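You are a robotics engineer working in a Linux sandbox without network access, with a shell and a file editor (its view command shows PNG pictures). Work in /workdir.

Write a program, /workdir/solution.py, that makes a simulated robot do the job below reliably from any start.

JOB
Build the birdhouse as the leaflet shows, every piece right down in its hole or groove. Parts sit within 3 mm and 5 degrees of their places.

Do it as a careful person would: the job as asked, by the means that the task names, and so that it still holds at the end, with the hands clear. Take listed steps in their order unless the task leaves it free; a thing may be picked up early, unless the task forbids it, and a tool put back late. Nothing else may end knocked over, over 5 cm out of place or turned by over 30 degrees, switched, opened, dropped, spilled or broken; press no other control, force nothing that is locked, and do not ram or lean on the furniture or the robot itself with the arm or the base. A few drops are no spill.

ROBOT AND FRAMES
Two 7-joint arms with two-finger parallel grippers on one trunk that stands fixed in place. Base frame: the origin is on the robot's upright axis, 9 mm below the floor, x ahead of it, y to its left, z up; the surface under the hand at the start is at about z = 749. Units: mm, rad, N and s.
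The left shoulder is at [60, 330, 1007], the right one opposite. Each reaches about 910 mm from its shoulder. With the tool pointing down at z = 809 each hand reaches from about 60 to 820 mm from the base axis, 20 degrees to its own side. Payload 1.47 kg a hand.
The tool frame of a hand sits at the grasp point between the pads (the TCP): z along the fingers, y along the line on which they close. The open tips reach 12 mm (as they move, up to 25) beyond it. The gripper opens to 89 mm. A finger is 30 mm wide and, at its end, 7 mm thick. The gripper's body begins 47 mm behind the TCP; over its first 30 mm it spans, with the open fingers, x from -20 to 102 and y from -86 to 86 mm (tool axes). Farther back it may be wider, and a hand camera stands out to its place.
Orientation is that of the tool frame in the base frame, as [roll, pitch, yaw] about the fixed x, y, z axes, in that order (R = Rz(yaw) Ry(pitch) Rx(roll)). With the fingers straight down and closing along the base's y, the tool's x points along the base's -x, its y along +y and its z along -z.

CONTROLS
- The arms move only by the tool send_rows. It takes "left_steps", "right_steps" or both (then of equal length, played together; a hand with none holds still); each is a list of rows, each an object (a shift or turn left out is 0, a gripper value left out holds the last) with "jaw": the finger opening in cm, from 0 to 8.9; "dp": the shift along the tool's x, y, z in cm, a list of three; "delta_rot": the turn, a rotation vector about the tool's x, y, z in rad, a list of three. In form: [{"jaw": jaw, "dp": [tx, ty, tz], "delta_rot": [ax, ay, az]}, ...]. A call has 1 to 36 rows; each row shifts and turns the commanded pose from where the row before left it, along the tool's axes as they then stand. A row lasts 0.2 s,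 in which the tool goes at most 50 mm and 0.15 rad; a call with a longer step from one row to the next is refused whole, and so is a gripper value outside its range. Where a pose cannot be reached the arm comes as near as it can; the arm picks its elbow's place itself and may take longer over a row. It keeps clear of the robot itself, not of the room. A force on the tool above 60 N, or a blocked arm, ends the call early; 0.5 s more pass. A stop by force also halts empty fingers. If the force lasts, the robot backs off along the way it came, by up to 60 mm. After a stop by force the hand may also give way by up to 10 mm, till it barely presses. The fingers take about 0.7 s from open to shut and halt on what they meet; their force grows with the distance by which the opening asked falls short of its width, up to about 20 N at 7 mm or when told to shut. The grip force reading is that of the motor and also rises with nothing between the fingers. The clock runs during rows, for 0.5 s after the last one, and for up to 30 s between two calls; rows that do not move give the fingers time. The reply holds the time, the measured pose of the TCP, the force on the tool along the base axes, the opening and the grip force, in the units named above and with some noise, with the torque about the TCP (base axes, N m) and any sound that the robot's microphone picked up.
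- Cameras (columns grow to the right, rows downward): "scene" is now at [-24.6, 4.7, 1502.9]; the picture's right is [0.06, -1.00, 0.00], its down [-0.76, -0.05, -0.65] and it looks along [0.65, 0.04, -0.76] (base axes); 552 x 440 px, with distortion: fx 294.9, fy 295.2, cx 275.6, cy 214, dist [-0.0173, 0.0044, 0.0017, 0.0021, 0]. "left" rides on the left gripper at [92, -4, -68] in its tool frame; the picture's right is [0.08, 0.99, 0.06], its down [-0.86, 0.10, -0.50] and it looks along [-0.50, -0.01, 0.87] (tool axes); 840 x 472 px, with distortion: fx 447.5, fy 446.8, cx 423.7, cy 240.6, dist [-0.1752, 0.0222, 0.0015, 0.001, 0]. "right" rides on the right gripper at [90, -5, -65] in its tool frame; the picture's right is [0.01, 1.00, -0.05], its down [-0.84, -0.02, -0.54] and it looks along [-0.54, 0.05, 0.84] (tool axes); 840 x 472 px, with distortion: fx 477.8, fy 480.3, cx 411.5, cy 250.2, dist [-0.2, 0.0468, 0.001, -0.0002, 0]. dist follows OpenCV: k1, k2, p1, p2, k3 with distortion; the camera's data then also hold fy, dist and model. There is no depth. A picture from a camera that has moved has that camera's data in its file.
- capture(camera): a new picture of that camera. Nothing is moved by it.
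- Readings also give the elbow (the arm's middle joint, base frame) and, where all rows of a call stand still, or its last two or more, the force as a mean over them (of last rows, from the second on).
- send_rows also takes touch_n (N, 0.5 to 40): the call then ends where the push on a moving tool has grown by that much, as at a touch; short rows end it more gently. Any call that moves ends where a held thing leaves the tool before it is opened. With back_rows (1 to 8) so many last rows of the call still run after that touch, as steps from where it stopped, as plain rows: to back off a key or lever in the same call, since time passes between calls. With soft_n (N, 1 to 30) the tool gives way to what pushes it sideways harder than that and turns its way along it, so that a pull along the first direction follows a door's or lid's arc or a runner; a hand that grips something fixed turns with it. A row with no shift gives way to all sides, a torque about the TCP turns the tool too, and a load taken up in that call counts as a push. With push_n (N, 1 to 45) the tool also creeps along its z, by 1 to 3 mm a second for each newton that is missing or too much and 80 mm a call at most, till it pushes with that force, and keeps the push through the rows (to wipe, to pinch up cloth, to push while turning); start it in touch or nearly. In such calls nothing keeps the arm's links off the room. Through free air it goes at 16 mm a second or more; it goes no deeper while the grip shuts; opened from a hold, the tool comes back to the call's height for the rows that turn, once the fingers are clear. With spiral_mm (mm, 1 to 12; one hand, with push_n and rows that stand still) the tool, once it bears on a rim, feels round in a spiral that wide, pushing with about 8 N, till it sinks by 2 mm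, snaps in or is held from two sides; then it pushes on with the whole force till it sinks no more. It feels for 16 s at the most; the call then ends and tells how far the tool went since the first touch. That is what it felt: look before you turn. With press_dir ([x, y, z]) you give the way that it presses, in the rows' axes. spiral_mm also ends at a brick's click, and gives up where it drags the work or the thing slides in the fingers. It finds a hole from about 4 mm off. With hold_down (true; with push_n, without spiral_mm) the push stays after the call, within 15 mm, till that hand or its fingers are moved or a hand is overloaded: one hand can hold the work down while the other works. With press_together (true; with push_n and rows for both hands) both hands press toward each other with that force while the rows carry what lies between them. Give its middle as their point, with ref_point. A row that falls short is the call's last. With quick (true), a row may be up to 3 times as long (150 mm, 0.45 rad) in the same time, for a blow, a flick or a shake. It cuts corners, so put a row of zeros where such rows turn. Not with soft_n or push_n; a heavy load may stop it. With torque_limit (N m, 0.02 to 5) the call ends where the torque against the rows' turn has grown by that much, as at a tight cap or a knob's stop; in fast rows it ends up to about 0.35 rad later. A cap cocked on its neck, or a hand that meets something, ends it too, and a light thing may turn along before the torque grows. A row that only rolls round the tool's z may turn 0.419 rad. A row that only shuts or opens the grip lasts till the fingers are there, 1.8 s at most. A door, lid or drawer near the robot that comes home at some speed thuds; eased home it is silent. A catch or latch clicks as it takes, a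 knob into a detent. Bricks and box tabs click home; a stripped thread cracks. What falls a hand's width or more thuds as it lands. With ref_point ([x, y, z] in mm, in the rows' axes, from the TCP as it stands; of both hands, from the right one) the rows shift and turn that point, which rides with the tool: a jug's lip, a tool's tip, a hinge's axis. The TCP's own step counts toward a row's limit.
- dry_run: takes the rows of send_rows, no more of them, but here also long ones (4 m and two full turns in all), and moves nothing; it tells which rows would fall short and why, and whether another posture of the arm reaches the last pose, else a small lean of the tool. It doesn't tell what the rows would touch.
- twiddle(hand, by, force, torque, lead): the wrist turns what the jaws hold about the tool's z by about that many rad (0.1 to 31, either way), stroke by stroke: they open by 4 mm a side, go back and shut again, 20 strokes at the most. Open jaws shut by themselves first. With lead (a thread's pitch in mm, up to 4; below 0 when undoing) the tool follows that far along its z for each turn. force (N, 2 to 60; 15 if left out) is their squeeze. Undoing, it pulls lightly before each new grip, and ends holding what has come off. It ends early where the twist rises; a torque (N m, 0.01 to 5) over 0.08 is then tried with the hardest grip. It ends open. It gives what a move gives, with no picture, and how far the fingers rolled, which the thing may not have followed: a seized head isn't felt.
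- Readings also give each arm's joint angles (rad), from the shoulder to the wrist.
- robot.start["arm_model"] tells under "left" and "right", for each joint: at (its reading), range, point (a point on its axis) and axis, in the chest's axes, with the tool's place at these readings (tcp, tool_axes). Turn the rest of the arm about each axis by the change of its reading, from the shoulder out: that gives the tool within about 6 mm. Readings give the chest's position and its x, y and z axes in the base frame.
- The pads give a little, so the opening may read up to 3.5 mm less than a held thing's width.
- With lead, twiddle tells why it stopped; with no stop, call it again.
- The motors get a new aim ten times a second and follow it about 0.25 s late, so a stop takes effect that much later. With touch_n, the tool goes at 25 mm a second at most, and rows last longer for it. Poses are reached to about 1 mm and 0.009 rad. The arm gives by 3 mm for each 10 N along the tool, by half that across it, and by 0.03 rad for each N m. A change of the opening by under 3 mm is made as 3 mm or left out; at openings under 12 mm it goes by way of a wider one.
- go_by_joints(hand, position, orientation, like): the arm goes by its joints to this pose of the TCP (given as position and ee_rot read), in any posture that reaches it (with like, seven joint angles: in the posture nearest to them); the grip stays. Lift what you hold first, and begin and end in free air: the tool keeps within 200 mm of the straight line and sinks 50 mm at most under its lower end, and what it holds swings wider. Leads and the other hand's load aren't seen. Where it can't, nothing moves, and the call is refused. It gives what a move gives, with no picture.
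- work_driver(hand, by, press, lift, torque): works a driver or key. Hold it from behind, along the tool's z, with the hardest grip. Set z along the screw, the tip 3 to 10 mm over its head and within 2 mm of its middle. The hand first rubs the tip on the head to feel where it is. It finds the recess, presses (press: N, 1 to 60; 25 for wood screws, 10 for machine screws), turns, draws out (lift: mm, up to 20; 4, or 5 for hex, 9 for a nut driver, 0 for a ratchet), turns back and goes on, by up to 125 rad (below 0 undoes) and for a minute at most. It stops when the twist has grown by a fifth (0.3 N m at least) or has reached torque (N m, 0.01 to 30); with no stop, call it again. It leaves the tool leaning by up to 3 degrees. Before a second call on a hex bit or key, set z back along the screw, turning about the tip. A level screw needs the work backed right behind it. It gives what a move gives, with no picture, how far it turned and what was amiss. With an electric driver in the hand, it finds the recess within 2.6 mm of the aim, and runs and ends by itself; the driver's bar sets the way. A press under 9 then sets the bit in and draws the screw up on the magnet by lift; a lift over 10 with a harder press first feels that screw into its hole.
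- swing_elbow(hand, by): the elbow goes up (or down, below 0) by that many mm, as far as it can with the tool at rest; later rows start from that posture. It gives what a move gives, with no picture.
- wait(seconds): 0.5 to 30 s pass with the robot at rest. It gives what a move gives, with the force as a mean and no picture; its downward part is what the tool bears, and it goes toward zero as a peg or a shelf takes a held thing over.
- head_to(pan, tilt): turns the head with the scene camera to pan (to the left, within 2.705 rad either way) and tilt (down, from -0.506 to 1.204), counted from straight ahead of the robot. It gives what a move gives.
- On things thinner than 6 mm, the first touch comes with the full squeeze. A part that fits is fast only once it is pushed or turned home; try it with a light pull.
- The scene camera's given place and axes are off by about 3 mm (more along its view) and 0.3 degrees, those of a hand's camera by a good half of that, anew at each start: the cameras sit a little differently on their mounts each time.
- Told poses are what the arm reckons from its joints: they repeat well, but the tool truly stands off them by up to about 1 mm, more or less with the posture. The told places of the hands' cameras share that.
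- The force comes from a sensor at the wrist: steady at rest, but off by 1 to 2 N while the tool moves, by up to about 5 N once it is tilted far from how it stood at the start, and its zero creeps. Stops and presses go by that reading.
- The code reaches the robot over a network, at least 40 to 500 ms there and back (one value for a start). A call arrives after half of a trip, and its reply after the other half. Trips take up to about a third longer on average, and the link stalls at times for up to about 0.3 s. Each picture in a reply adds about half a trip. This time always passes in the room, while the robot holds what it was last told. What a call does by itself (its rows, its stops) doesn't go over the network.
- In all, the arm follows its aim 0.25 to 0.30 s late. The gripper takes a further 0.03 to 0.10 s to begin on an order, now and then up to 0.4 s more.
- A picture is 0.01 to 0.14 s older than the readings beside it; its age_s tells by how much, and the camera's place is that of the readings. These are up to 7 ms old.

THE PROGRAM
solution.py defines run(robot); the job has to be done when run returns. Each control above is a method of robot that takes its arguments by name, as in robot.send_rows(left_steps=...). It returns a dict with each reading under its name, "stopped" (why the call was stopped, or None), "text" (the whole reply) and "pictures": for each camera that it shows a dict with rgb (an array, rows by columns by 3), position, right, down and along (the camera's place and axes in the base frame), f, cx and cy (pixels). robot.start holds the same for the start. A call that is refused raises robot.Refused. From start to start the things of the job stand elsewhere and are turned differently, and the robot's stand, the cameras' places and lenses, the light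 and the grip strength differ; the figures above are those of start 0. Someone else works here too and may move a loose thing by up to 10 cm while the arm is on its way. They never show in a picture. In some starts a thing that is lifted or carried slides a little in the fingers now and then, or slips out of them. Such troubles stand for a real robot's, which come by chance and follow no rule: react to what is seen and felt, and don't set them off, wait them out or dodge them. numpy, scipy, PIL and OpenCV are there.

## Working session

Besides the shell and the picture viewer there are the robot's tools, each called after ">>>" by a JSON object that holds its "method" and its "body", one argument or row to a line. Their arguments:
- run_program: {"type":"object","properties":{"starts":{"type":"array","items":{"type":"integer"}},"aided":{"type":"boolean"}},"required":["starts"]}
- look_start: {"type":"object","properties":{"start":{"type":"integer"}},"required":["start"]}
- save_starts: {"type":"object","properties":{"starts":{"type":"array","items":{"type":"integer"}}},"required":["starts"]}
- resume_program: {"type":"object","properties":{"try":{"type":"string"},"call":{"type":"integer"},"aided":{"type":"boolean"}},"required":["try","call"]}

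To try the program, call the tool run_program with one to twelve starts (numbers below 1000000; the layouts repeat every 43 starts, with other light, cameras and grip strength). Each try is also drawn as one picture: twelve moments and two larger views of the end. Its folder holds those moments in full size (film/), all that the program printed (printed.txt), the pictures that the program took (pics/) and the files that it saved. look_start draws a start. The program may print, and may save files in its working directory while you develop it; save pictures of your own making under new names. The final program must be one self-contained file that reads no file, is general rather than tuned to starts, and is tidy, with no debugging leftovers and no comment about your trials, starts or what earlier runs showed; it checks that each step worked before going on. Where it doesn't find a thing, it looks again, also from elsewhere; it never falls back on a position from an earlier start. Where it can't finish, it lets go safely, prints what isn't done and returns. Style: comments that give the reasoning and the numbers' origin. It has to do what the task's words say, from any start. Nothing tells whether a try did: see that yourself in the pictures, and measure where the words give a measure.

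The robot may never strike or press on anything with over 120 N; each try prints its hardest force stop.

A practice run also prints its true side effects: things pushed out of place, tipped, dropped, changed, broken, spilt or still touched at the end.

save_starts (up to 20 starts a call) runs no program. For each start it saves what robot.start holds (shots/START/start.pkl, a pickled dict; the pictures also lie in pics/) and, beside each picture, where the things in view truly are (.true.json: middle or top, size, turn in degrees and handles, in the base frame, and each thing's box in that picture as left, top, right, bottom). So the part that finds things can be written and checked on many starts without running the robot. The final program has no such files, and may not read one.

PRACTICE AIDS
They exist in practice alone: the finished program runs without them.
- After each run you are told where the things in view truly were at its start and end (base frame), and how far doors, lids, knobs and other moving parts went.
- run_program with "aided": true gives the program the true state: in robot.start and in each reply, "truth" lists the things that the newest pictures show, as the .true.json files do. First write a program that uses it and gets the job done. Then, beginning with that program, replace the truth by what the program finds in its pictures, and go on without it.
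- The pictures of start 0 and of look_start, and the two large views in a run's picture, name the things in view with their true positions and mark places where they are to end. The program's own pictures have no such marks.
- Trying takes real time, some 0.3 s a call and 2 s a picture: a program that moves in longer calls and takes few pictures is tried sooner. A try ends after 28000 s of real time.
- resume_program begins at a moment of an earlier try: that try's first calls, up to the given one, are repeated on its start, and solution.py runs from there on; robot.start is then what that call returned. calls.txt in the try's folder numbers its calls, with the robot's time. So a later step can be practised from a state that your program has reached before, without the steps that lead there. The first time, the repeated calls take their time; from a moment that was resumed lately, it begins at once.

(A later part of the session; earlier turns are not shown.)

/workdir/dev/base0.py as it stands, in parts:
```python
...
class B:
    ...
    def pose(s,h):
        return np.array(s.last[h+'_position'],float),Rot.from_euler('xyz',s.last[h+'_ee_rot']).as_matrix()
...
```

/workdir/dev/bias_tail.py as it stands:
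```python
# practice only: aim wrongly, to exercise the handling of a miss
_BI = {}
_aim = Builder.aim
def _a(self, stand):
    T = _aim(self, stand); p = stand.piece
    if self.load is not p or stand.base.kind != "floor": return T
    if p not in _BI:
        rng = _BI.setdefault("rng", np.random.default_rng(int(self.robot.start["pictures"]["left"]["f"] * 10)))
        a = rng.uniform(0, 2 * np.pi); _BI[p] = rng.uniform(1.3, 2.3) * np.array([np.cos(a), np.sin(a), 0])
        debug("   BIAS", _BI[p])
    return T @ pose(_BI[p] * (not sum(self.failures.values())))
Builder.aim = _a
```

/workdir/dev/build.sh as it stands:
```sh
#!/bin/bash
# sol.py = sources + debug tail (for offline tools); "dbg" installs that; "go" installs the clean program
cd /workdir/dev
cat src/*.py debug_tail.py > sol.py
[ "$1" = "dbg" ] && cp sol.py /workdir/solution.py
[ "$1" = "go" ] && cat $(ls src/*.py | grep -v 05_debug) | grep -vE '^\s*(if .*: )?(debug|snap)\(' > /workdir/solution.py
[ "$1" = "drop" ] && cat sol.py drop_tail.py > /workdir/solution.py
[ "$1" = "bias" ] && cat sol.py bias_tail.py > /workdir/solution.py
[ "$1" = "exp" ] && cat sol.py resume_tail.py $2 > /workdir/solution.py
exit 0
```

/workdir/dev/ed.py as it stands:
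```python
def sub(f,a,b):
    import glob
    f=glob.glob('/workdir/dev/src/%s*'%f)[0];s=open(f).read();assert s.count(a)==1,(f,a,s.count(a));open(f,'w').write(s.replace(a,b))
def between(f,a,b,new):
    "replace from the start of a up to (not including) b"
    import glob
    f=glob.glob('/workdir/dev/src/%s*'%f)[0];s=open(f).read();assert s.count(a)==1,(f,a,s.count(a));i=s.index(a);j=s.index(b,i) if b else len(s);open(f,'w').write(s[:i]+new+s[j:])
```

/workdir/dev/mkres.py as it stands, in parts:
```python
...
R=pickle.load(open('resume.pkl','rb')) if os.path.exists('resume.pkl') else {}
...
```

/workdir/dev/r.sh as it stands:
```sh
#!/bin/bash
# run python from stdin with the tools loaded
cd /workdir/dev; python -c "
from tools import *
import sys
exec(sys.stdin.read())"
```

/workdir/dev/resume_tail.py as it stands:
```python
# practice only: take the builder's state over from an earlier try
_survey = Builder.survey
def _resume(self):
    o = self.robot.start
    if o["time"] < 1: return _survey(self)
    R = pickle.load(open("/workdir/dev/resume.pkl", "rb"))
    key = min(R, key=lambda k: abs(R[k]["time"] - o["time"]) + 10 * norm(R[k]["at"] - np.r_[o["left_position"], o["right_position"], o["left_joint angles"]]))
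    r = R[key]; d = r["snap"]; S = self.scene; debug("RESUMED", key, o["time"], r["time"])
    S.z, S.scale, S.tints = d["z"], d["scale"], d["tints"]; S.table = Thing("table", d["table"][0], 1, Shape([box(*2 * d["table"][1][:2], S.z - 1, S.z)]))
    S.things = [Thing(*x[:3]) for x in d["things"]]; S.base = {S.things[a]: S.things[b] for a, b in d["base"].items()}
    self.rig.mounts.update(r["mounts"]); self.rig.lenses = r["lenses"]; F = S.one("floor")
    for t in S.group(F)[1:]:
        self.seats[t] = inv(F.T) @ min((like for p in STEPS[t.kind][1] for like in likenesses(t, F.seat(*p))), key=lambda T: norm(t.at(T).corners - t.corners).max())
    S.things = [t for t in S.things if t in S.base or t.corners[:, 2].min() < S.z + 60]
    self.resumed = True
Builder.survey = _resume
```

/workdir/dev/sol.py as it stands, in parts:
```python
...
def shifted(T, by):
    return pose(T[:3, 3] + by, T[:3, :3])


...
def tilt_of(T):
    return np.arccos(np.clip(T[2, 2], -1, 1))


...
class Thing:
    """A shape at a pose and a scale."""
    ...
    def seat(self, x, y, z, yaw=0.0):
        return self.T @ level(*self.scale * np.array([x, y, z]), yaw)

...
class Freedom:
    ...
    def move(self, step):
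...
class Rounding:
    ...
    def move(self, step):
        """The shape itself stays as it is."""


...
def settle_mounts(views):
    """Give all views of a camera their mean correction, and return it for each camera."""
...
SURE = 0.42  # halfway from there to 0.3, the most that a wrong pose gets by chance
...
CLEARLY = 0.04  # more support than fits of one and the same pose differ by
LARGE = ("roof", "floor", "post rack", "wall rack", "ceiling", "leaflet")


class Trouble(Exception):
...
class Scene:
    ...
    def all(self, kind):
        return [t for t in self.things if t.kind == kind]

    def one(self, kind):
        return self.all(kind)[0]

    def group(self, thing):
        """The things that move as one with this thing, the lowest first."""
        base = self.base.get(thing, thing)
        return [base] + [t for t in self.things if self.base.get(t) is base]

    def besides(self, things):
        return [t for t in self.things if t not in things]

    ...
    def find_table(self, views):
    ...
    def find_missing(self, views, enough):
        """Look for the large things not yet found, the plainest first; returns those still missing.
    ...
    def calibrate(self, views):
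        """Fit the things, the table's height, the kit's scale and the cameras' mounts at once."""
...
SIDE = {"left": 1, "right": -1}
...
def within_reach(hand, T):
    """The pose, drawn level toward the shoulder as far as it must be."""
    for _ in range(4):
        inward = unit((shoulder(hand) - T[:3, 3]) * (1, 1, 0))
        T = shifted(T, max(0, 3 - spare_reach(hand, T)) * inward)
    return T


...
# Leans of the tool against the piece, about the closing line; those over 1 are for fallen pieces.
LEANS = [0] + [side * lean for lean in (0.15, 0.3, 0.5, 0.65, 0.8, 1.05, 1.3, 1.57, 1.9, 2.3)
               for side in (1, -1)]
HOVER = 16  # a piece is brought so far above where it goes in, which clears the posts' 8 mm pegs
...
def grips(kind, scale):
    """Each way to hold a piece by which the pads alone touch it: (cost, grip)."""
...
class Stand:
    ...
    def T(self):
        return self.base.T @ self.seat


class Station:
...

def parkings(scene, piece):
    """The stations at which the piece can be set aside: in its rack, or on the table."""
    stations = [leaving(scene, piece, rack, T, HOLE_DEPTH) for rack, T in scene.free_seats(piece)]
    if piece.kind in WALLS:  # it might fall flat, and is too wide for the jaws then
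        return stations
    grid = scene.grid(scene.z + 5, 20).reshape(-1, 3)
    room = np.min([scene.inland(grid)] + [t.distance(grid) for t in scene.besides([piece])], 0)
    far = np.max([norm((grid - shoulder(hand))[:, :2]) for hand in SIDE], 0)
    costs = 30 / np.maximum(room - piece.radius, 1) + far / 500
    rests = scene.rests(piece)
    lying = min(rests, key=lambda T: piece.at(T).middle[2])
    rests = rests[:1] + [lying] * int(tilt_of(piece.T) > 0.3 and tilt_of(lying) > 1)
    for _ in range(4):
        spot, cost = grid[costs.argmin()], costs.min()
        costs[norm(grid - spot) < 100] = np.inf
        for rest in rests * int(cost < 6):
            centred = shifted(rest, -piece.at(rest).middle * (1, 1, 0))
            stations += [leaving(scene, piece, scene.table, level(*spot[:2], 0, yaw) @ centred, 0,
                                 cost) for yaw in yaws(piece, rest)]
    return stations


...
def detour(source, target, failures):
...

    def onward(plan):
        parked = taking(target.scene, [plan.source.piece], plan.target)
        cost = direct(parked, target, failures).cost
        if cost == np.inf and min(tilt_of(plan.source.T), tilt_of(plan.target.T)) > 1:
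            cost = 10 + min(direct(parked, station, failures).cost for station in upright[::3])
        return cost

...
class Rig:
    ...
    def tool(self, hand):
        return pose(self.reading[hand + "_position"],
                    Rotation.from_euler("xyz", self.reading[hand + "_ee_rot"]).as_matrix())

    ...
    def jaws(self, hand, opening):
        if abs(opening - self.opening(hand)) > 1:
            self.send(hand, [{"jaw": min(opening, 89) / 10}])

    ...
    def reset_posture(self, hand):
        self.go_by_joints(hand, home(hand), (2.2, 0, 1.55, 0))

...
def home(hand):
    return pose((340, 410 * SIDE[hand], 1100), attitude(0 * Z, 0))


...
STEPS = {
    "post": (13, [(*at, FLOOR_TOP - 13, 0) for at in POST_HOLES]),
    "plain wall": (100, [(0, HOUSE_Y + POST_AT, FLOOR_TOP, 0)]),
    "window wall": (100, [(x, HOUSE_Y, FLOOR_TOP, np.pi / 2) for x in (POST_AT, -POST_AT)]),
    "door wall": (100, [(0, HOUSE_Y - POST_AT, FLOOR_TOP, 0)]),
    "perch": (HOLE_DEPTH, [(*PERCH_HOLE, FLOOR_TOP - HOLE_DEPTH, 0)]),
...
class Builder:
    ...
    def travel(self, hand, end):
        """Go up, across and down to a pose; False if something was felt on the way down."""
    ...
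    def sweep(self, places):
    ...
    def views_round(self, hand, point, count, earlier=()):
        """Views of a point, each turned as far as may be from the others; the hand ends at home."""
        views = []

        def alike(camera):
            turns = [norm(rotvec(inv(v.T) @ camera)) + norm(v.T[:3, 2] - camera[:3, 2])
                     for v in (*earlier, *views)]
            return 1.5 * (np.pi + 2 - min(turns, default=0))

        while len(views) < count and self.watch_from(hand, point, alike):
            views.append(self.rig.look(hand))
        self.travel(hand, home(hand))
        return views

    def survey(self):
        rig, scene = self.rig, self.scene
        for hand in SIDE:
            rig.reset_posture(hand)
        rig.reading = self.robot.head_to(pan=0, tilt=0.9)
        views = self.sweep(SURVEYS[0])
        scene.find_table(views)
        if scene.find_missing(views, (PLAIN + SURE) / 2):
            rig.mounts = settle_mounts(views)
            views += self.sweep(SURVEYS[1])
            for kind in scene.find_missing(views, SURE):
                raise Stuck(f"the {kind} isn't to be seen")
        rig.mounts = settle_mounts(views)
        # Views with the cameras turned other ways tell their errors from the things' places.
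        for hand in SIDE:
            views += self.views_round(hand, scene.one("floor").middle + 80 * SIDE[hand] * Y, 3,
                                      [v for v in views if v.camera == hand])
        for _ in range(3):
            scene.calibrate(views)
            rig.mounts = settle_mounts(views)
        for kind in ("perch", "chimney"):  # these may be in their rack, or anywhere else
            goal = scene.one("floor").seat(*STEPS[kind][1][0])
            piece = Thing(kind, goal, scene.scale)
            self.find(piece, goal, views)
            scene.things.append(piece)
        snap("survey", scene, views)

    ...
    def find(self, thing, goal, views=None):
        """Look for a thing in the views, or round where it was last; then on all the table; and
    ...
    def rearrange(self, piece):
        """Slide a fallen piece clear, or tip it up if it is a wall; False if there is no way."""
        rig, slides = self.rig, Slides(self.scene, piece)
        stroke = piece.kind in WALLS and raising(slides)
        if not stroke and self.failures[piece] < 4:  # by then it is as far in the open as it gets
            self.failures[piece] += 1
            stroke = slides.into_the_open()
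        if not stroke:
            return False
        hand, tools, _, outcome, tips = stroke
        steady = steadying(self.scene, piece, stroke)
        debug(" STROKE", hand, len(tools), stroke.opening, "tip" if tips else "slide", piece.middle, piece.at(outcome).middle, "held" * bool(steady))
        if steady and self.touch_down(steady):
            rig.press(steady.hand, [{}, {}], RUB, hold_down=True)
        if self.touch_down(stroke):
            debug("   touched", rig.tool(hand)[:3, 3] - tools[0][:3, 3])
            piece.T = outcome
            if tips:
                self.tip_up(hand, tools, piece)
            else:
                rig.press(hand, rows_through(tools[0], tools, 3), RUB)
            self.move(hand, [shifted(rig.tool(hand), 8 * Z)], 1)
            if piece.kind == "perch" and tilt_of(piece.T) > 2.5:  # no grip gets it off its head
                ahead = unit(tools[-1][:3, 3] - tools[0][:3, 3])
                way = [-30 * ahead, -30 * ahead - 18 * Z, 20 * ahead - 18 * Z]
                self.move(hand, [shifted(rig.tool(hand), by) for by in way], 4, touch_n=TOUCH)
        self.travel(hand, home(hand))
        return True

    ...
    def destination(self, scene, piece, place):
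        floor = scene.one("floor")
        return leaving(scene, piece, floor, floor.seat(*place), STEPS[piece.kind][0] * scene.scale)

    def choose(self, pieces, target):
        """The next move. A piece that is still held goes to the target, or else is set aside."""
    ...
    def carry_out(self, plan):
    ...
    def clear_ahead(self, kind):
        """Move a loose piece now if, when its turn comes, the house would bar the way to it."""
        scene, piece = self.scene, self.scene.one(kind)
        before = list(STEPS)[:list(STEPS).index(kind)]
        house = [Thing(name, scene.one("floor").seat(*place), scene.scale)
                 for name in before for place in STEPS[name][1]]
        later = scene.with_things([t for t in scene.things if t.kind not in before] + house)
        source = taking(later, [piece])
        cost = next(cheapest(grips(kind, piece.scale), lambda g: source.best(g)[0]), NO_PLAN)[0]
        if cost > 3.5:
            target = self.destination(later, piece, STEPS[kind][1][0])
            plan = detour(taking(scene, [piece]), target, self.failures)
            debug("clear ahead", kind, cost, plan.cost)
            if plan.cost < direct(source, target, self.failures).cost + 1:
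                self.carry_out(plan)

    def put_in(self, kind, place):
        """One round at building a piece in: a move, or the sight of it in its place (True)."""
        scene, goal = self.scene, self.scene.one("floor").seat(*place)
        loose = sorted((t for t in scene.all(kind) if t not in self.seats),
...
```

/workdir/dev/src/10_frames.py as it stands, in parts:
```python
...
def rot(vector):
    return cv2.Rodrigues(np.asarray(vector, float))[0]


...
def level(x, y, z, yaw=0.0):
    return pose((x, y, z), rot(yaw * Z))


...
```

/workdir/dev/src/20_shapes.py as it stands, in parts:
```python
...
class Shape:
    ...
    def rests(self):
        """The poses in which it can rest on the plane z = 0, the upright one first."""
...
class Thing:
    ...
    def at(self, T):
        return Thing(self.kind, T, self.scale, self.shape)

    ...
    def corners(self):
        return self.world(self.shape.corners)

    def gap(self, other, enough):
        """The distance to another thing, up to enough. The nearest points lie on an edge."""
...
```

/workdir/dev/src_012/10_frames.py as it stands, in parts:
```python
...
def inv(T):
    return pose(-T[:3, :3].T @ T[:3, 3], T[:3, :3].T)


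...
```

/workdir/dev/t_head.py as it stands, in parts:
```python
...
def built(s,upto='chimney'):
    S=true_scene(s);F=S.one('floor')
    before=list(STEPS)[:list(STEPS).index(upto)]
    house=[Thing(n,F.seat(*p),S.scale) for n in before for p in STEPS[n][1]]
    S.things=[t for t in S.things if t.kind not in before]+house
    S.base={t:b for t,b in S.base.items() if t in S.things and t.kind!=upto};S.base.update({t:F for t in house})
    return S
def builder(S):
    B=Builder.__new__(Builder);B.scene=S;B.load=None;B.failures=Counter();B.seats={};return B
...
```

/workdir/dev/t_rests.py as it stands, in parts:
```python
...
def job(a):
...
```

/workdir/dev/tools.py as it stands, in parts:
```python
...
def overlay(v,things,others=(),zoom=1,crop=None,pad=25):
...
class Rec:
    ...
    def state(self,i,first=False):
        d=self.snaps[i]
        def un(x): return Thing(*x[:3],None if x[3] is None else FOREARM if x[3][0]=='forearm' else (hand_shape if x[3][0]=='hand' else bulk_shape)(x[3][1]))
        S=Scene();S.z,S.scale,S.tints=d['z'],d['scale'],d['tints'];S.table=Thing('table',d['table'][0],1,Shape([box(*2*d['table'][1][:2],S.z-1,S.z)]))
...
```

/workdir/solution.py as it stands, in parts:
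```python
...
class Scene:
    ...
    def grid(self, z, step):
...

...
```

```bash
cd /workdir/dev && cat > t_h2.py <<'E'
from t_rests import *
import sol
L=list(sol.LEANS)
def trial(kind,more,ris,N=2):
    sol.LEANS[:]=L+[s*m for m in more for s in (1,-1)];sol.grips.cache_clear()
    for ri in ris:
        t=time.time();o=sum([job((kind,ri,s,N)) for s in (20,3,8,19)],[]);print(kind,more,ri,dict(Counter(o)),round(time.time()-t),flush=True)
if sys.argv[1]=='a':
    trial('chimney',[2.05],[2]);trial('chimney',[2.1],[2])
else:
    trial('chimney',[2.15],[2]);trial('chimney',[2.55],[2])
E
python t_h2.py a & python t_h2.py b; wait
```

```text
chimney [2.15] 2 {'X': 8} 8
chimney [2.55] 2 {'X': 8} 8
chimney [2.05] 2 {'lF': 6, 'X': 2} 21
chimney [2.1] 2 {'lF': 7, 'X': 1} 23
```

```bash
cd /workdir/dev && python - <<'E'
from ed import *
sub('60','''LEANS = [0] + [side * lean for lean in (0.15, 0.3, 0.5, 0.65, 0.8, 1.05, 1.3, 1.57, 1.9, 2.3)
               for side in (1, -1)]''','''# Only at about 2.1 does the hand clear the table both with the chimney on its head and on its side.
LEANS = [0] + [side * lean for lean in (0.15, 0.3, 0.5, 0.65, 0.8, 1.05, 1.3, 1.57, 1.9, 2.1, 2.3)
               for side in (1, -1)]''')
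sub('80','''            if piece.kind == "perch" and tilt_of(piece.T) > 2.5:  # no grip gets it off its head
''','''            if piece.kind in SMALL and tilt_of(piece.T) > 2.5:  # it is nudged off its head
''')
sub('80','''        for kind in ("perch", "chimney"):  # these may''','''        for kind in SMALL:  # these may''')
sub('80','''        for kind in ("perch", "chimney"):
''','''        for kind in SMALL:
''')
sub('50','''"ceiling", "leaflet")
''','''"ceiling", "leaflet")
SMALL = ("perch", "chimney")
''')
E
grep -n "SMALL" src/*.py; ./build.sh
cat > mk278.py <<'E'
from t_head import *
S=built(20)
print([(t.kind,t.middle) for t in S.things if t not in S.base])
pickle.dump(dict(z=S.z,scale=S.scale,things=[(t.kind,t.T,t.scale) for t in S.things],base={S.things.index(a):S.things.index(b) for a,b in S.base.items()}),open('s278.pkl','wb'))
E
python mk278.py; head -16 ../runs/054_start278/log.txt
cat > e278.py <<'E'
def _resume278(self):
    d = pickle.load(open("/workdir/dev/s278.pkl", "rb")); S, rig = self.scene, self.rig
    S.z, S.scale = d["z"], d["scale"]
    for h in ("right", "left"):
        rig.move(h, [within_reach(h, shifted(rig.tool(h), (1150 - rig.tool(h)[2, 3]) * Z))], 45); rig.jaws(h, 89); rig.reset_posture(h)
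    views = self.sweep([(360, 330, 1150, 0.52), (630, 330, 1150, 0.6)])
    S.find_table(views)
    S.things = [Thing(*x) for x in d["things"]]; S.base = {S.things[a]: S.things[b] for a, b in d["base"].items()}
    c = S.one("chimney"); S.things.remove(c); F = S.one("floor")
    for t in S.group(F)[1:]: self.seats[t] = inv(F.T) @ t.T
    for _ in range(2): S.calibrate(views); rig.mounts = settle_mounts(views)
    S.find_missing(views, SURE)
    for h in SIDE: views += self.views_round(h, F.middle + 120 * SIDE[h] * Y, 3, [v for v in views if v.camera == h])
    for _ in range(3): S.calibrate(views); rig.mounts = settle_mounts(views)
    S.things.append(c); self.find(c, F.seat(*STEPS["chimney"][1][0]))
Builder.survey = _resume278
Builder.clear_ahead = lambda self, kind: None
E
cat sol.py e278.py > ../solution.py
```

```text
src/50_scene.py:12:SMALL = ("perch", "chimney")
src/80_job.py:194:        for kind in SMALL:  # these may be in their rack, or anywhere else
src/80_job.py:519:            if piece.kind in SMALL and tilt_of(piece.T) > 2.5:  # it is nudged off its head
src/80_job.py:624:        for kind in SMALL:
[('floor', array([477.  ,  -2.  , 750.56])), ('post rack', array([ 569.  , -321.  ,  751.61])), ('wall rack', array([592.  , 277.75, 751.61])), ('chimney', array([ 696.  , -335.  ,  762.64]))]
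   unwound [ 0.02 -0.06  0.46  1.86 -0.33  0.82  0.65] [ 0.25 -0.06  0.23  1.86 -0.35  0.83  0.66]
found roof 0.647
found floor 0.753
found post rack 0.675
found wall rack 0.697
found ceiling 0.748
found leaflet 0.774
   FIND perch [537.47 -25.81 776.82] #0
   track roof 0.592 [-0.6  -0.35  0.88] #1
   track floor 0.765 [-0.33 -0.35 -0.43] #2
   track post rack 0.665 [-0.28 -0.27 -0.18] #3
   track wall rack 0.602 [-0.22 -0.13 -1.1 ] #4
   track ceiling 0.722 [-0.23  0.01  1.1 ] #5
   track leaflet 0.678 [-3.93 -5.67  1.76] #6
   refound perch 0.669 [ 446.46 -141.95  768.75] 0.0 free 0.673 [ 446.5  -142.07  768.77] 0.007 #7
   FIND chimney [450.94   6.76 979.28] #8
```

>>> {"method": "resume_program", "body": {
  "try": "053_start278",
  "call": 494
}}

```text
start 278: the program ran to its end; ended at 1617 s after 221 calls; force stops 0; side effects: none; picture: runs/055_start278/film.png
truly, at the start (base frame, mm): birdhouse floor middle [477.0, -2.0, 751.0], turned 69.0 degrees; grooved corner post middle [619.0, -218.0, 814.0], turned 89.0 degrees; grooved corner post middle [617.0, -288.0, 814.0], turned 89.0 degrees; grooved corner post middle [616.0, -357.0, 814.0], turned 89.0 degrees; grooved corner post middle [614.0, -426.0, 814.0], turned 89.0 degrees; pink door wall middle [537.0, 216.0, 801.0], turned 84.0 degrees; cream window wall middle [553.0, 350.0, 801.0], turned 84.0 degrees; green plain wall middle [631.0, 206.0, 801.0], turned 84.0 degrees; cream window wall middle [647.0, 339.0, 801.0], turned 84.0 degrees; picket fence middle [529.0, -226.0, 777.0], turned 89.0 degrees; picket fence middle [525.0, -415.0, 777.0], turned 89.0 degrees; yellow perch middle [447.0, -141.0, 768.0], turned -93.0 degrees; pine ceiling board middle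 [384.0, -298.0, 756.0], turned -97.0 degrees; blue roof middle [371.0, 265.0, 785.0], turned -153.0 degrees; red chimney middle [696.0, -335.0, 763.0], turned -68.0 degrees; post block middle [569.0, -321.0, 752.0], turned -91.0 degrees
truly, at the end (base frame, mm): birdhouse floor middle [477.0, -2.0, 751.0], turned 69.0 degrees; grooved corner post middle [418.0, 82.0, 812.0], turned 69.0 degrees; grooved corner post middle [377.0, -26.0, 812.0], turned -109.0 degrees; green plain wall middle [398.0, 29.0, 814.0], turned 69.0 degrees; cream window wall middle [432.0, -46.0, 814.0], turned -21.0 degrees; picket fence middle [544.0, -83.0, 775.0], turned 69.0 degrees; pine ceiling board middle [452.0, 8.0, 885.0], turned -21.0 degrees; blue roof middle [452.0, 9.0, 923.0], turned -111.0 degrees; red chimney middle [696.0, -302.0, 763.0], turned -59.0 degrees; post block middle [569.0, -322.0, 752.0], turned -91.0 degrees
Stopped, as no hand can bring the chimney to its place. Not built in: chimney.
cpu 88 pics 36 calls 221
```

```bash
cd /workdir/dev && cp solution_052.py ../solution.py; grep -v "track\|unwound" ../runs/055_start278/log.txt | cut -c1-200; ./r.sh <<'E'
r=Rec(278,'055')
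idx=[i for i,s in enumerate(r.snaps) if s['tag']=='refind']
print(idx)
S,V=r.state(idx[1]);pickle.dump(r.snaps[idx[1]],open('snap278.pkl','wb'))
print([(t.kind,t.middle) for t in S.things if t not in S.base])
S,V=r.state(idx[3])
grid([overlay(v,S.things,zoom=400,crop=[S.one('chimney')],pad=60) for v in V[:4]],4)
E
```

```text
found leaflet 0.749
   FIND chimney [ 696.   -335.    762.64]
   refound chimney 0.548 [ 703.44 -297.52  762.13] 3.132 free 0.548 [ 703.44 -297.51  762.11] 3.132 #5
chimney (0, 26)
 STROKE right 4 0 slide [ 703.44 -297.52  762.13] [ 703.44 -321.52  762.13] 
   touched [ 0.86  0.32 -0.29]
   FIND chimney [ 703.44 -321.52  762.13]
   travel off left [ 3.04 -2.53  1.83] [ 0. -0. -0.] [ 660.32 -174.9  1100.4 ] [0.281, 0.649, 0.579, 1.236, -0.346, 0.534, 0.97]
   refound chimney 0.532 [ 699.59 -363.24  762.54] 3.128 free 0.538 [ 699.61 -363.3   762.5 ] 3.131 #11
 STROKE right 4 0 slide [ 699.59 -363.24  762.54] [ 699.59 -339.24  762.54] 
   touched [ 1.01 -0.36 -0.82]
   FIND chimney [ 699.59 -339.24  762.54]
   refound chimney 0.551 [ 698.4 -300.2  762.1] 3.129 free 0.549 [ 698.4  -300.22  762.06] 3.129 #17
 STROKE right 4 0 slide [ 698.4 -300.2  762.1] [ 698.4 -324.2  762.1] 
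   touched [-0.7  -0.9  -0.08]
   FIND chimney [ 698.4 -324.2  762.1]
   refound chimney 0.539 [ 696.8  -366.75  762.74] 3.132 free 0.534 [ 696.77 -366.76  762.71] 3.133 #23
 STROKE right 4 0 slide [ 696.8  -366.75  762.74] [ 696.8  -342.75  762.74] 
   touched [ 1.3  -0.25 -0.79]
   FIND chimney [ 696.8  -342.75  762.74]
   refound chimney 0.546 [ 695.98 -302.5   761.93] 3.135 free 0.562 [ 695.95 -302.51  761.9 ] 3.134 #29
GAVE UP no hand can bring the chimney to its place
[0, 5, 6, 11, 12, 17, 18, 23, 24, 29]
[('floor', array([477.49,  -2.61, 749.14])), ('post rack', array([ 568.9 , -322.35,  751.72])), ('wall rack', array([592.55, 277.79, 751.31])), ('leaflet', array([823.66, -16.4 , 881.59])), ('chimney', array([ 703.44, -297.52,  762.13]))]
```

View /workdir/dev/a.png

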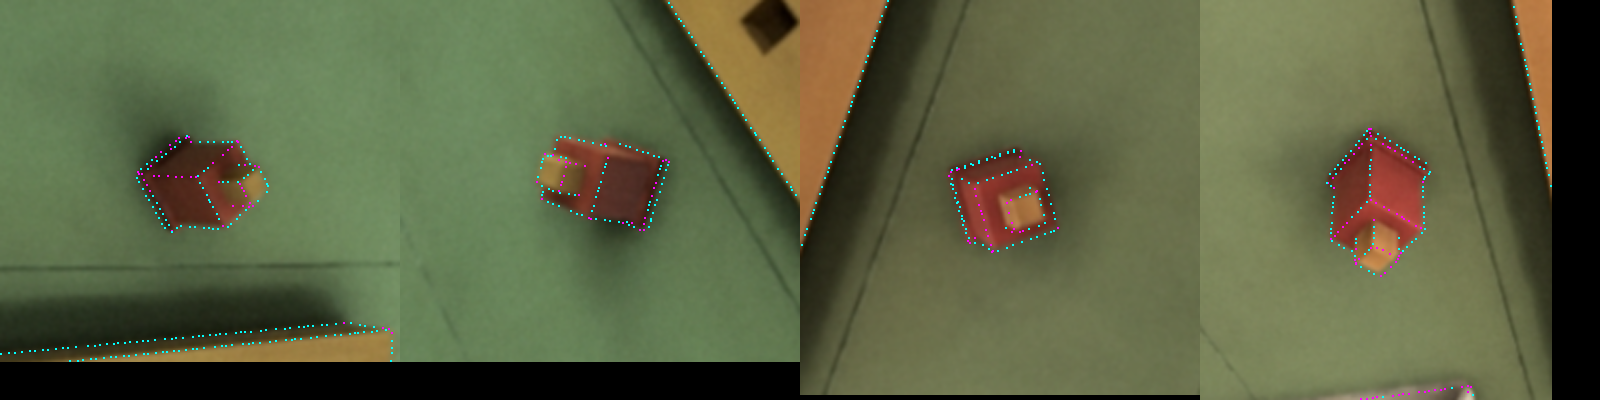

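```bash
cd /workdir/dev && rm -rf src && cp -r src_052 src && python - <<'E'
from ed import *
sub('60','''LEANS = [0] + [side * lean for lean in (0.15, 0.3, 0.5, 0.65, 0.8, 1.05, 1.3, 1.57, 1.9, 2.3)
               for side in (1, -1)]''','''LEANS = [0] + [side * lean
               for lean in (0.15, 0.3, 0.5, 0.65, 0.8, 1.05, 1.3, 1.57, 1.9, 2.3, 2.7, 3.0)
               for side in (1, -1)]
# No grip clears the table both with a piece on its head and on its side. So it is set down at this
# tilt, well past the 2.4 rad at which the chimney and the perch balance, and sinks on its side.
OVERBALANCED = 2.05''')
sub('60','''    rests = rests[:1] + [lying] * int(tilt_of(piece.T) > 0.3 and tilt_of(lying) > 1)
''','''    rests = rests[:1] + [lying] * int(tilt_of(piece.T) > 0.3 and tilt_of(lying) > 1)
    if head_down(piece.T):
        leaning = piece.at(pose(R=rot(OVERBALANCED * X)))
        rests.append(shifted(leaning.T, (scene.z - leaning.corners[:, 2].min()) * Z))
''')
sub('60','''def parkings(scene, piece):''','''def head_down(T):
    return tilt_of(T) > OVERBALANCED - 0.2


def parkings(scene, piece):''')
sub('60','''    def onward(plan):
''','''    def onward(plan):
        if head_down(plan.target.T):
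            return 20  # it remains to be seen how it comes to lie: about two more moves
''')
between('80','''            if piece.kind == "perch" and tilt_of(piece.T) > 2.5:''','''        self.travel(hand, home(hand))
        return True

    # Building''','')
sub('80','''        self.carry_out(plan)
        return False
''','''        self.carry_out(plan)
        if head_down(plan.target.T):
            self.find(plan.target.piece, goal)
        return False
''')
E
./build.sh; diff -r src_052 src; grep -H "refound perch [^f]* 3\.[01]" ../runs/*/log.txt | cut -c1-120
cat > t_h4.py <<'E'
from t_rests import *
r=Rec(278,'055')
for i in (5,11,17):
    S,V=r.state(i);c=S.one('chimney');B=builder(S);t=time.time()
    p=B.choose([c],B.destination(S,c,STEPS['chimney'][1][0]));print(c.middle,p.cost,p.grip and (p.grip.style,p.target.T[:3,3],tilt_of(p.target.T)),time.time()-t)
for kind in ('chimney','perch'):
  for s in (20,3,8,19):
    S=built(s,kind);rng=np.random.default_rng(s)
    if not S.all(kind): S.things.append(Thing(kind,pose(),S.scale))
    c=S.one(kind);B=builder(S);r=S.rests(c)[2];n=0
    while n<2:
        c.T=level(rng.uniform(330,760),rng.uniform(-420,420),0,rng.uniform(0,7))@r
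        if min(c.gap(t,30) for t in S.besides([c]))<20: continue
        n+=1;t=time.time();p=B.choose([c],B.destination(S,c,STEPS[kind][1][0]));print(kind,c.middle,round(p.cost,1),p.grip and (p.grip.hand,p.grip.style[2],round(tilt_of(p.target.T),2)),round(time.time()-t))
E
python t_h4.py
```

```text
diff -r src_052/60_plans.py src/60_plans.py
99c99,100
< LEANS = [0] + [side * lean for lean in (0.15, 0.3, 0.5, 0.65, 0.8, 1.05, 1.3, 1.57, 1.9, 2.3)
---
> LEANS = [0] + [side * lean
>                for lean in (0.15, 0.3, 0.5, 0.65, 0.8, 1.05, 1.3, 1.57, 1.9, 2.3, 2.7, 3.0)
100a102,104
> # No grip clears the table both with a piece on its head and on its side. So it is set down at this
> # tilt, well past the 2.4 rad at which the chimney and the perch balance, and sinks on its side.
> OVERBALANCED = 2.05
217a222,225
> def head_down(T):
>     return tilt_of(T) > OVERBALANCED - 0.2
> 
> 
229a238,240
>     if head_down(piece.T):
>         leaning = piece.at(pose(R=rot(OVERBALANCED * X)))
>         rests.append(shifted(leaning.T, (scene.z - leaning.corners[:, 2].min()) * Z))
263a275,276
>         if head_down(plan.target.T):
>             return 20  # it remains to be seen how it comes to lie: about two more moves
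diff -r src_052/80_job.py src/80_job.py
519,522d518
<             if piece.kind == "perch" and tilt_of(piece.T) > 2.5:  # no grip gets it off its head
<                 ahead = unit(tools[-1][:3, 3] - tools[0][:3, 3])
<                 way = [-30 * ahead, -30 * ahead - 18 * Z, 20 * ahead - 18 * Z]
<                 self.move(hand, [shifted(rig.tool(hand), by) for by in way], 4, touch_n=TOUCH)
601a598,599
>         if head_down(plan.target.T):
>             self.find(plan.target.piece, goal)
../runs/039_start156/log.txt:   refound perch 0.571 [ 648.84 -196.41  762.85] 3.126 free 0.583 [ 648.81 -196.45  762.84]
../runs/039_start156/log.txt:   refound perch 0.592 [ 616.4  -211.37  762.86] 3.123 free 0.589 [ 616.42 -211.36  762.86]
../runs/039_start156/log.txt:   refound perch 0.571 [ 620.33 -225.12  762.98] 3.115 free 0.567 [ 620.41 -225.16  762.96]
../runs/039_start156/log.txt:   refound perch 0.569 [ 620.56 -224.24  762.91] 3.135 free 0.567 [ 620.58 -224.25  762.96]
../runs/039_start156/log.txt:   refound perch 0.569 [ 623.17 -226.54  762.76] 3.134 free 0.567 [ 623.17 -226.52  762.77]
../runs/039_start156/log.txt:   refound perch 0.552 [ 607.42 -210.64  762.78] 3.132 free 0.546 [ 607.41 -210.57  762.73]
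../runs/039_start156/log.txt:   refound perch 0.581 [ 621.41 -226.02  762.99] 3.132 free 0.583 [ 621.37 -225.96  762.93]
../runs/039_start156/log.txt:   refound perch 0.593 [ 620.91 -201.87  763.02] 3.123 free 0.597 [ 620.94 -201.79  762.99]
../runs/039_start156/log.txt:   refound perch 0.561 [ 619.86 -225.5   763.04] 3.127 free 0.567 [ 619.84 -225.52  763.11]
../runs/039_start156/log.txt:   refound perch 0.55 [ 619.48 -249.53  763.26] 3.137 free 0.55 [ 619.5  -249.51  763.33] 3
../runs/039_start156/log.txt:   refound perch 0.583 [ 619.33 -210.4   762.66] 3.142 free 0.574 [ 619.31 -210.41  762.72]
../runs/039_start156/log.txt:   refound perch 0.557 [ 619.12 -234.05  762.82] 3.142 free 0.557 [ 619.15 -234.05  762.91]
../runs/039_start156/log.txt:   refound perch 0.562 [ 619.43 -232.64  763.3 ] 3.142 free 0.547 [ 619.47 -232.63  763.35]
../runs/039_start156/log.txt:   refound perch 0.577 [ 619.26 -209.84  763.45] 3.142 free 0.577 [ 619.26 -209.85  763.47]
../runs/039_start156/log.txt:   refound perch 0.546 [ 595.11 -201.88  762.62] 3.142 free 0.528 [ 595.1  -201.95  762.76]
../runs/039_start156/log.txt:   refound perch 0.569 [ 616.94 -211.01  763.47] 3.142 free 0.574 [ 616.96 -210.96  763.48]
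../runs/039_start156/log.txt:   refound perch 0.518 [ 616.74 -214.    763.46] 3.142 free 0.516 [ 616.77 -213.92  763.8 ]
../runs/039_start156/log.txt:   refound perch 0.403 [ 625.29 -236.24  761.61] 3.142 free 0.431 [ 625.38 -236.97  765.19]
../runs/039_start156/log.txt:   refound perch 0.381 [ 625.28 -237.43  760.87] 3.142 free 0.427 [ 625.32 -237.06  765.53]
../runs/039_start156/log.txt:   refound perch 0.408 [ 624.91 -237.27  759.73] 3.142 free 0.44 [ 624.91 -236.76  764.85] 
../runs/039_start156/log.txt:   refound perch 0.384 [ 625.21 -236.25  761.63] 3.142 free 0.415 [ 625.12 -237.1   765.58]
[ 703.44 -297.52  762.13] 26.945425859771383 (('right', np.float64(23.11790658227845), -2.3), array([ 396.86, -196.15,  772.76]), np.float64(2.05)) 2.889862537384033
[ 699.59 -363.24  762.54] 26.904116477223358 (('right', np.float64(23.11790658227845), -2.3), array([ 396.86, -196.15,  772.76]), np.float64(2.05)) 2.6644961833953857
[ 698.4 -300.2  762.1] 26.94409105781998 (('right', np.float64(23.11790658227845), -2.3), array([ 396.86, -196.15,  772.76]), np.float64(2.05)) 2.5741631984710693
chimney [372.56 408.48 762.64] 27.2 ('left', 2.7, np.float64(2.05)) 3
chimney [632.05  94.89 762.64] 27.1 ('left', -2.3, np.float64(2.05)) 3
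chimney [ 366.83 -221.08  767.13] 26.8 ('right', 2.7, np.float64(2.05)) 3
chimney [378.88 -91.37 767.13] 26.7 ('left', -2.3, np.float64(2.05)) 4
chimney [470.6  409.31 753.94] 27.0 ('left', 2.7, np.float64(2.05)) 3
chimney [ 409.43 -257.15  753.94] 27.0 ('right', 2.7, np.float64(2.05)) 5
chimney [ 355.82 -159.14  753.46] 26.9 ('right', 2.7, np.float64(2.05)) 4
chimney [724.03 359.58 753.46] 27.0 ('left', 2.7, np.float64(2.05)) 2
perch [372.56 408.48 768.42] 26.7 ('left', 2.7, np.float64(2.05)) 10
perch [632.05  94.89 768.42] 26.6 ('left', 2.7, np.float64(2.05)) 14
perch [ 366.83 -221.08  772.79] 26.2 ('left', -2.3, np.float64(2.05)) 18
perch [ 535.99 -285.82  772.79] 26.2 ('right', -2.3, np.float64(2.05)) 16
perch [ 394.59 -108.03  759.55] 26.3 ('left', -2.3, np.float64(2.05)) 20
perch [ 337.22 -267.49  759.55] 26.5 ('right', 2.7, np.float64(2.05)) 20
perch [724.03 359.58 759.2 ] 26.5 ('left', -2.3, np.float64(2.05)) 13
perch [596.65 -56.31 759.2 ] 26.5 ('right', -2.3, np.float64(2.05)) 23
```

```bash
cd /workdir/dev && cat sol.py e278.py > ../solution.py; cat mkres.py; python -c "
import pickle;R=pickle.load(open('resume.pkl','rb'));print({k:v['time'] for k,v in R.items()})"; grep -l RESUMED ../runs/*_start156/log.txt; ls ../runs/039_start156; grep -n "plan\|TROUBLE\|STROKE\|^[a-z].*(" ../runs/039_start156/log.txt | sed -n 14,26p | cut -c1-160
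```

```text
# mkres.py run:start:snap ... -> resume.pkl with the builder's state just after that snapshot; prints the call numbers
from tools import *
import sys
R=pickle.load(open('resume.pkl','rb')) if os.path.exists('resume.pkl') else {}
for a in sys.argv[1:]:
    run,s,sn=a.split(':');sn=int(sn);r=Rec(s,run)
    n=[i for i,l in enumerate(r.log) if '#%d'%sn in l.split()][0]
    k=[i for i,c in enumerate(r.calls) if c[3]<=n and c[0] in('send_rows','go_by_joints') and not isinstance(c[2],str)][-1];o=r.calls[k][2]
    mounts,lenses={},{}
    for d in r.snaps[:sn+1][::-1]+r.snaps[sn+1:]:
        for num,c,T,tool,h,T0 in d['views']:
            if c not in mounts:
                if d['tag']=='survey': T0=T
                v=View(r.pic(num),c,np.eye(4));mounts[c]=inv(v.told)@T0
                if tool is not None: lenses[c]=inv(tool)@T0
    lines=open(r.dir+'/calls.txt').readlines();num=int(lines[k-len(r.calls)].split()[0])
    R[a]=dict(time=o['time'],at=np.r_[o['left_position'],o['right_position'],o['left_joint angles']],snap=r.snaps[sn],mounts=mounts,lenses=lenses)
    print(a,'try',r.dir.split('/')[-1],'call',num,lines[k-len(r.calls)].strip(),o['time'])
pickle.dump(R,open('resume.pkl','wb'))
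{'016:22:68': 525.5, '016:25:52': 416.6, '016:23:53': 421.4, '016:27:52': 450.5, '016:21:94': 684.1, '016:27:66': 550.7, '016:25:66': 507.9, '016:22:54': 423.7, '026:21:17': 883.5, '039:156:120': 1261.2}
../runs/041_start156/log.txt
calls.txt
film.png
log.txt
printed.txt
solution.py
128: plan 0.113 ('left', np.float64(5.54340395040455), 0) to floor [553.6  -40.43 756.76] play 14 t 479.3
144:door wall (0, -29)
145: plan 2.489 ('left', np.float64(5.54340395040455), 0.3) to floor [603.9  -91.51 757.06] play 14 t 533.8
150:   TROUBLE the door wall slipped out of the fingers
163: STROKE left 14 50 slide [727.6  232.62 761.26] [623.6  168.62 761.26]
179: STROKE left 16 50 slide [659.47 191.66 761.5 ] [635.47 311.66 761.5 ]
197: STROKE left 15 50 slide [638.15 262.6  761.65] [582.15 166.6  761.65]
213: STROKE left 9 50 slide [596.94 201.36 752.22] [596.94 137.36 752.22]
228: STROKE left 5 50 slide [600.31 166.88 750.54] [608.31 134.88 750.54]
242: STROKE left 5 50 slide [599.37 159.88 739.58] [615.37 127.88 739.58]
256: STROKE left 11 20 tip [615.03 128.28 739.29] [668.93 147.93 781.85]
274: STROKE left 11 20 tip [624.45 132.2  739.45] [673.65 149.99 781.85]
291: STROKE left 11 20 tip [629.28 133.67 739.46] [678.6  151.43 781.85]
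```

>>> {"method": "resume_program", "body": {
  "try": "053_start278",
  "call": 494
}}

```text
start 278: the program ran to its end; ended at 1424 s after 181 calls; force stops 0; side effects: none; picture: runs/056_start278/film.png
truly, at the start (base frame, mm): birdhouse floor middle [477.0, -2.0, 751.0], turned 69.0 degrees; grooved corner post middle [619.0, -218.0, 814.0], turned 89.0 degrees; grooved corner post middle [617.0, -288.0, 814.0], turned 89.0 degrees; grooved corner post middle [616.0, -357.0, 814.0], turned 89.0 degrees; grooved corner post middle [614.0, -426.0, 814.0], turned 89.0 degrees; pink door wall middle [537.0, 216.0, 801.0], turned 84.0 degrees; cream window wall middle [553.0, 350.0, 801.0], turned 84.0 degrees; green plain wall middle [631.0, 206.0, 801.0], turned 84.0 degrees; cream window wall middle [647.0, 339.0, 801.0], turned 84.0 degrees; picket fence middle [529.0, -226.0, 777.0], turned 89.0 degrees; picket fence middle [525.0, -415.0, 777.0], turned 89.0 degrees; yellow perch middle [447.0, -141.0, 768.0], turned -93.0 degrees; pine ceiling board middle [384.0, -298.0, 756.0], turned -97.0 degrees; blue roof middle [371.0, 265.0, 785.0], turned -153.0 degrees; red chimney middle [696.0, -335.0, 763.0], turned -68.0 degrees; post block middle [569.0, -321.0, 752.0], turned -91.0 degrees
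truly, at the end (base frame, mm): birdhouse floor middle [477.0, -2.0, 751.0], turned 69.0 degrees; grooved corner post middle [418.0, 82.0, 812.0], turned 69.0 degrees; grooved corner post middle [485.0, -67.0, 812.0], turned 69.0 degrees; grooved corner post middle [377.0, -26.0, 812.0], turned -109.0 degrees; green plain wall middle [398.0, 29.0, 814.0], turned 69.0 degrees; cream window wall middle [432.0, -46.0, 814.0], turned -21.0 degrees; picket fence middle [544.0, -83.0, 775.0], turned 69.0 degrees; pine ceiling board middle [452.0, 8.0, 885.0], turned -21.0 degrees; blue roof middle [452.0, 9.0, 923.0], turned -111.0 degrees; red chimney middle [452.0, 9.0, 980.0], turned -20.0 degrees; post block middle [569.0, -322.0, 752.0], turned -91.0 degrees; wall block middle [592.0, 278.0, 752.0], turned -96.0 degrees
the chimney slipped out of the fingers; trying again
The birdhouse is built.
cpu 50 pics 41 calls 181
```

```bash
cd /workdir/dev && grep -v "track\|unwound" ../runs/056_start278/log.txt | cut -c1-200; head -3 ../runs/041_start156/calls.txt; grep -n "1261" ../runs/039_start156/calls.txt; grep "RESUMED\|refound\|STROKE\| plan\|TROUBLE\|DONE\|GAVE" ../runs/041_start156/log.txt | cut -c1-130 | head -12; ./build.sh exp /dev/null
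```

```text
found leaflet 0.751
   FIND chimney [ 696.   -335.    762.64]
   refound chimney 0.521 [ 703.69 -297.82  762.26] 3.131 free 0.523 [ 703.61 -297.86  762.32] 3.125 #5
chimney (0, 26)
 plan 26.922 ('right', np.float64(23.11790658227845), -2.3) to table [ 398.08 -195.03  772.59] play 14 t 1145.0
   grip 23.2 23.118 [-0.1, 0.5, -0.5] off [-0.69  0.11 -0.85]
   HEARD ['heard: thud']
   stopped stopped in row 19 (right hand): the held thing left the tool; the commanded pose is now the measured one
   TROUBLE the chimney slipped out of the fingers
   FIND chimney [ 378.04 -195.83  928.9 ]
   refound chimney 0.549 [ 470.63 -197.74  750.91] 1.484 free 0.55 [ 470.62 -197.74  750.91] 1.485 #13
 plan 11.864 ('right', np.float64(23.11790658227845), 1.57) to table [ 365.3  -174.6   749.52] play 14 t 1272.4
dry left hand would fall short: row 18 (row 18: the arm would meet the other arm; short by 64.0 mm and 0.0 rad; another posture of the arm reaches the last pose)
   vantage refused 0
dry left hand would fall short: row 15, 16, 17 (row 15: the arm would meet the robot's body; short by 36.0 mm and 0.227 rad; no clear posture reaches the last pose from here; it does with the tool tur
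   vantage refused 0
   grip 23.2 23.118 [0.1, 0.4, -0.2] off [-0.71 -0.18  0.24]
   in fingers 0.461 0.456 
   measure slid [-0.76 -0.5   0.59] [-0.39  0.03 -0.56] err [-1.25 -0.42 15.68] [-0.48 -0.05 -0.68] #16
   in fingers 0.557 0.526 
   measure slid [-1.28 -0.09 -0.75] [ 0.21  0.42 -0.51] err [-0.81  0.46  2.66] [ 0.61  0.28 -0.09] #17
   error [0.06 0.16 4.73] [ 0.16  0.36 -0.11]
   down [ 0.88  0.51 -0.56] [-0.9, 0.5, 3.5] False
   in fingers 0.578 0.521 
   measure slid [-1.54  0.37 -1.36] [ 0.17  0.22 -0.25] err [ 0.63  0.92 -1.22] [ 0.03 -0.11  0.16] #18
 plan 4.256 ('right', np.float64(27.321162324510897), 1.05) to floor [451.26   6.71 955.81] play 14 t 1356.1
   grip 27.1 27.321 [-0.1, 0.3, -0.3] off [ 0.59 -0.24  0.1 ]
   base 0.634 [ 1.15  1.31 -0.65]
   in fingers 0.74 0.71 
   measure slid [ 0.42 -0.59  0.08] [-0.68  0.28 -0.22] err [-0.1  -4.55 29.4 ] [-0.41  0.43 -0.23] #21
   base 0.637 [-0.08 -0.1  -0.03]
   in fingers 0.755 0.721 
   measure slid [ 0.28 -0.57  0.21] [-0.58  0.31 -0.17] err [ 0.03  0.06 16.54] [0.05 0.12 0.25] #22
   error [ 0.03  0.06 16.54] [0.05 0.12 0.25]
   down [ 0.64  0.53 -0.58] [-0.6, 0.4, 2.0] False
   base 0.631 [-0.07 -0.   -0.06]
   in fingers 0.761 0.704 
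   measure slid [-0.06 -0.78  0.03] [-0.22  0.25 -0.1 ] err [ 0.42  0.69 -0.57] [ 0.57 -0.16  0.29] #23
   check 0.729 0.703 [ 0.06  0.13 -0.91] [-0.09  0.43  0.78] #24
DONE
1 3.6 s go_by_joints
2 8.0 s go_by_joints
3 9.3 s head_to
541:541 1261.2 s send_rows
542:542 1261.5 s capture
1261:1261 3228.7 s go_by_joints
RESUMED 039:156:120 1261.2 1261.2
   refound door wall 0.784 [615.09 128.16 739.37] 1.573 free 0.784 [615.09 128.16 739.37] 1.573 #7
```

```bash
cd /workdir/dev && grep -n "plan\|TROUBLE\|^[a-z].*(\|check\|refound perch" ../runs/039_start156/log.txt | awk -F: '$1>290' | head -24 | cut -c1-160; cat sol.py e278.py > ../solution.py
```

```text
461: plan 2.477 ('left', np.float64(5.54340395040455), 0.3) to floor [604.46 -91.48 757.43] play 14 t 2485.8
476:   check 0.85 0.783 [0.24 0.01 0.01] [-0.23  0.16 -0.26] #235
477:perch (0, -62)
478: plan 0.975 ('right', np.float64(25.869218435221235), 0.3) to floor [ 604.17 -122.15  744.04] play 14 t 2556.2
485:   TROUBLE the perch slipped out of the fingers
494:   refound perch 0.571 [ 648.84 -196.41  762.85] 3.126 free 0.583 [ 648.81 -196.45  762.84] 3.125 #246
505:   refound perch 0.592 [ 616.4  -211.37  762.86] 3.123 free 0.589 [ 616.42 -211.36  762.86] 3.123 #255
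517:   refound perch 0.571 [ 620.33 -225.12  762.98] 3.115 free 0.567 [ 620.41 -225.16  762.96] 3.115 #264
532:   refound perch 0.569 [ 620.56 -224.24  762.91] 3.135 free 0.567 [ 620.58 -224.25  762.96] 3.133 #273
547:   refound perch 0.569 [ 623.17 -226.54  762.76] 3.134 free 0.567 [ 623.17 -226.52  762.77] 3.135 #282
562:   refound perch 0.552 [ 607.42 -210.64  762.78] 3.132 free 0.546 [ 607.41 -210.57  762.73] 3.132 #291
576:   refound perch 0.581 [ 621.41 -226.02  762.99] 3.132 free 0.583 [ 621.37 -225.96  762.93] 3.135 #300
589:   refound perch 0.593 [ 620.91 -201.87  763.02] 3.123 free 0.597 [ 620.94 -201.79  762.99] 3.128 #309
603:   refound perch 0.561 [ 619.86 -225.5   763.04] 3.127 free 0.567 [ 619.84 -225.52  763.11] 3.131 #318
616:   refound perch 0.55 [ 619.48 -249.53  763.26] 3.137 free 0.55 [ 619.5  -249.51  763.33] 3.142 #327
631:   refound perch 0.583 [ 619.33 -210.4   762.66] 3.142 free 0.574 [ 619.31 -210.41  762.72] 3.142 #336
645:   refound perch 0.557 [ 619.12 -234.05  762.82] 3.142 free 0.557 [ 619.15 -234.05  762.91] 3.142 #345
661:   refound perch 0.562 [ 619.43 -232.64  763.3 ] 3.142 free 0.547 [ 619.47 -232.63  763.35] 3.142 #354
677:   refound perch 0.577 [ 619.26 -209.84  763.45] 3.142 free 0.577 [ 619.26 -209.85  763.47] 3.142 #363
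694:   refound perch 0.546 [ 595.11 -201.88  762.62] 3.142 free 0.528 [ 595.1  -201.95  762.76] 3.142 #372
712:   refound perch 0.569 [ 616.94 -211.01  763.47] 3.142 free 0.574 [ 616.96 -210.96  763.48] 3.142 #381
729:   refound perch 0.518 [ 616.74 -214.    763.46] 3.142 free 0.516 [ 616.77 -213.92  763.8 ] 3.142 #390
746:   refound perch 0.403 [ 625.29 -236.24  761.61] 3.142 free 0.431 [ 625.38 -236.97  765.19] 3.142 #399 #400
760:   refound perch 0.381 [ 625.28 -237.43  760.87] 3.142 free 0.427 [ 625.32 -237.06  765.53] 3.142 #408
```

>>> {"method": "resume_program", "body": {
  "try": "053_start278",
  "call": 559
}}

```text
start 278: the program ran to its end; ended at 1556 s after 168 calls; force stops 0; side effects: none; picture: runs/057_start278/film.png
truly, at the start (base frame, mm): birdhouse floor middle [477.0, -2.0, 751.0], turned 69.0 degrees; grooved corner post middle [619.0, -218.0, 814.0], turned 89.0 degrees; grooved corner post middle [617.0, -288.0, 814.0], turned 89.0 degrees; grooved corner post middle [616.0, -357.0, 814.0], turned 89.0 degrees; grooved corner post middle [614.0, -426.0, 814.0], turned 89.0 degrees; pink door wall middle [537.0, 216.0, 801.0], turned 84.0 degrees; cream window wall middle [553.0, 350.0, 801.0], turned 84.0 degrees; green plain wall middle [631.0, 206.0, 801.0], turned 84.0 degrees; cream window wall middle [647.0, 339.0, 801.0], turned 84.0 degrees; picket fence middle [529.0, -226.0, 777.0], turned 89.0 degrees; picket fence middle [525.0, -415.0, 777.0], turned 89.0 degrees; yellow perch middle [447.0, -141.0, 768.0], turned -93.0 degrees; pine ceiling board middle [384.0, -298.0, 756.0], turned -97.0 degrees; blue roof middle [371.0, 265.0, 785.0], turned -153.0 degrees; red chimney middle [696.0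, -335.0, 763.0], turned -68.0 degrees; post block middle [569.0, -321.0, 752.0], turned -91.0 degrees
truly, at the end (base frame, mm): birdhouse floor middle [477.0, -2.0, 751.0], turned 69.0 degrees; grooved corner post middle [418.0, 82.0, 812.0], turned 69.0 degrees; grooved corner post middle [377.0, -26.0, 812.0], turned -109.0 degrees; green plain wall middle [398.0, 29.0, 814.0], turned 69.0 degrees; cream window wall middle [432.0, -46.0, 814.0], turned -21.0 degrees; picket fence middle [544.0, -83.0, 775.0], turned 69.0 degrees; pine ceiling board middle [452.0, 8.0, 885.0], turned -21.0 degrees; blue roof middle [452.0, 9.0, 923.0], turned -111.0 degrees; red chimney middle [451.0, 9.0, 980.0], turned -21.0 degrees; post block middle [569.0, -322.0, 752.0], turned -91.0 degrees; wall block middle [592.0, 278.0, 752.0], turned -96.0 degrees
The birdhouse is built.
cpu 47 pics 39 calls 168
```

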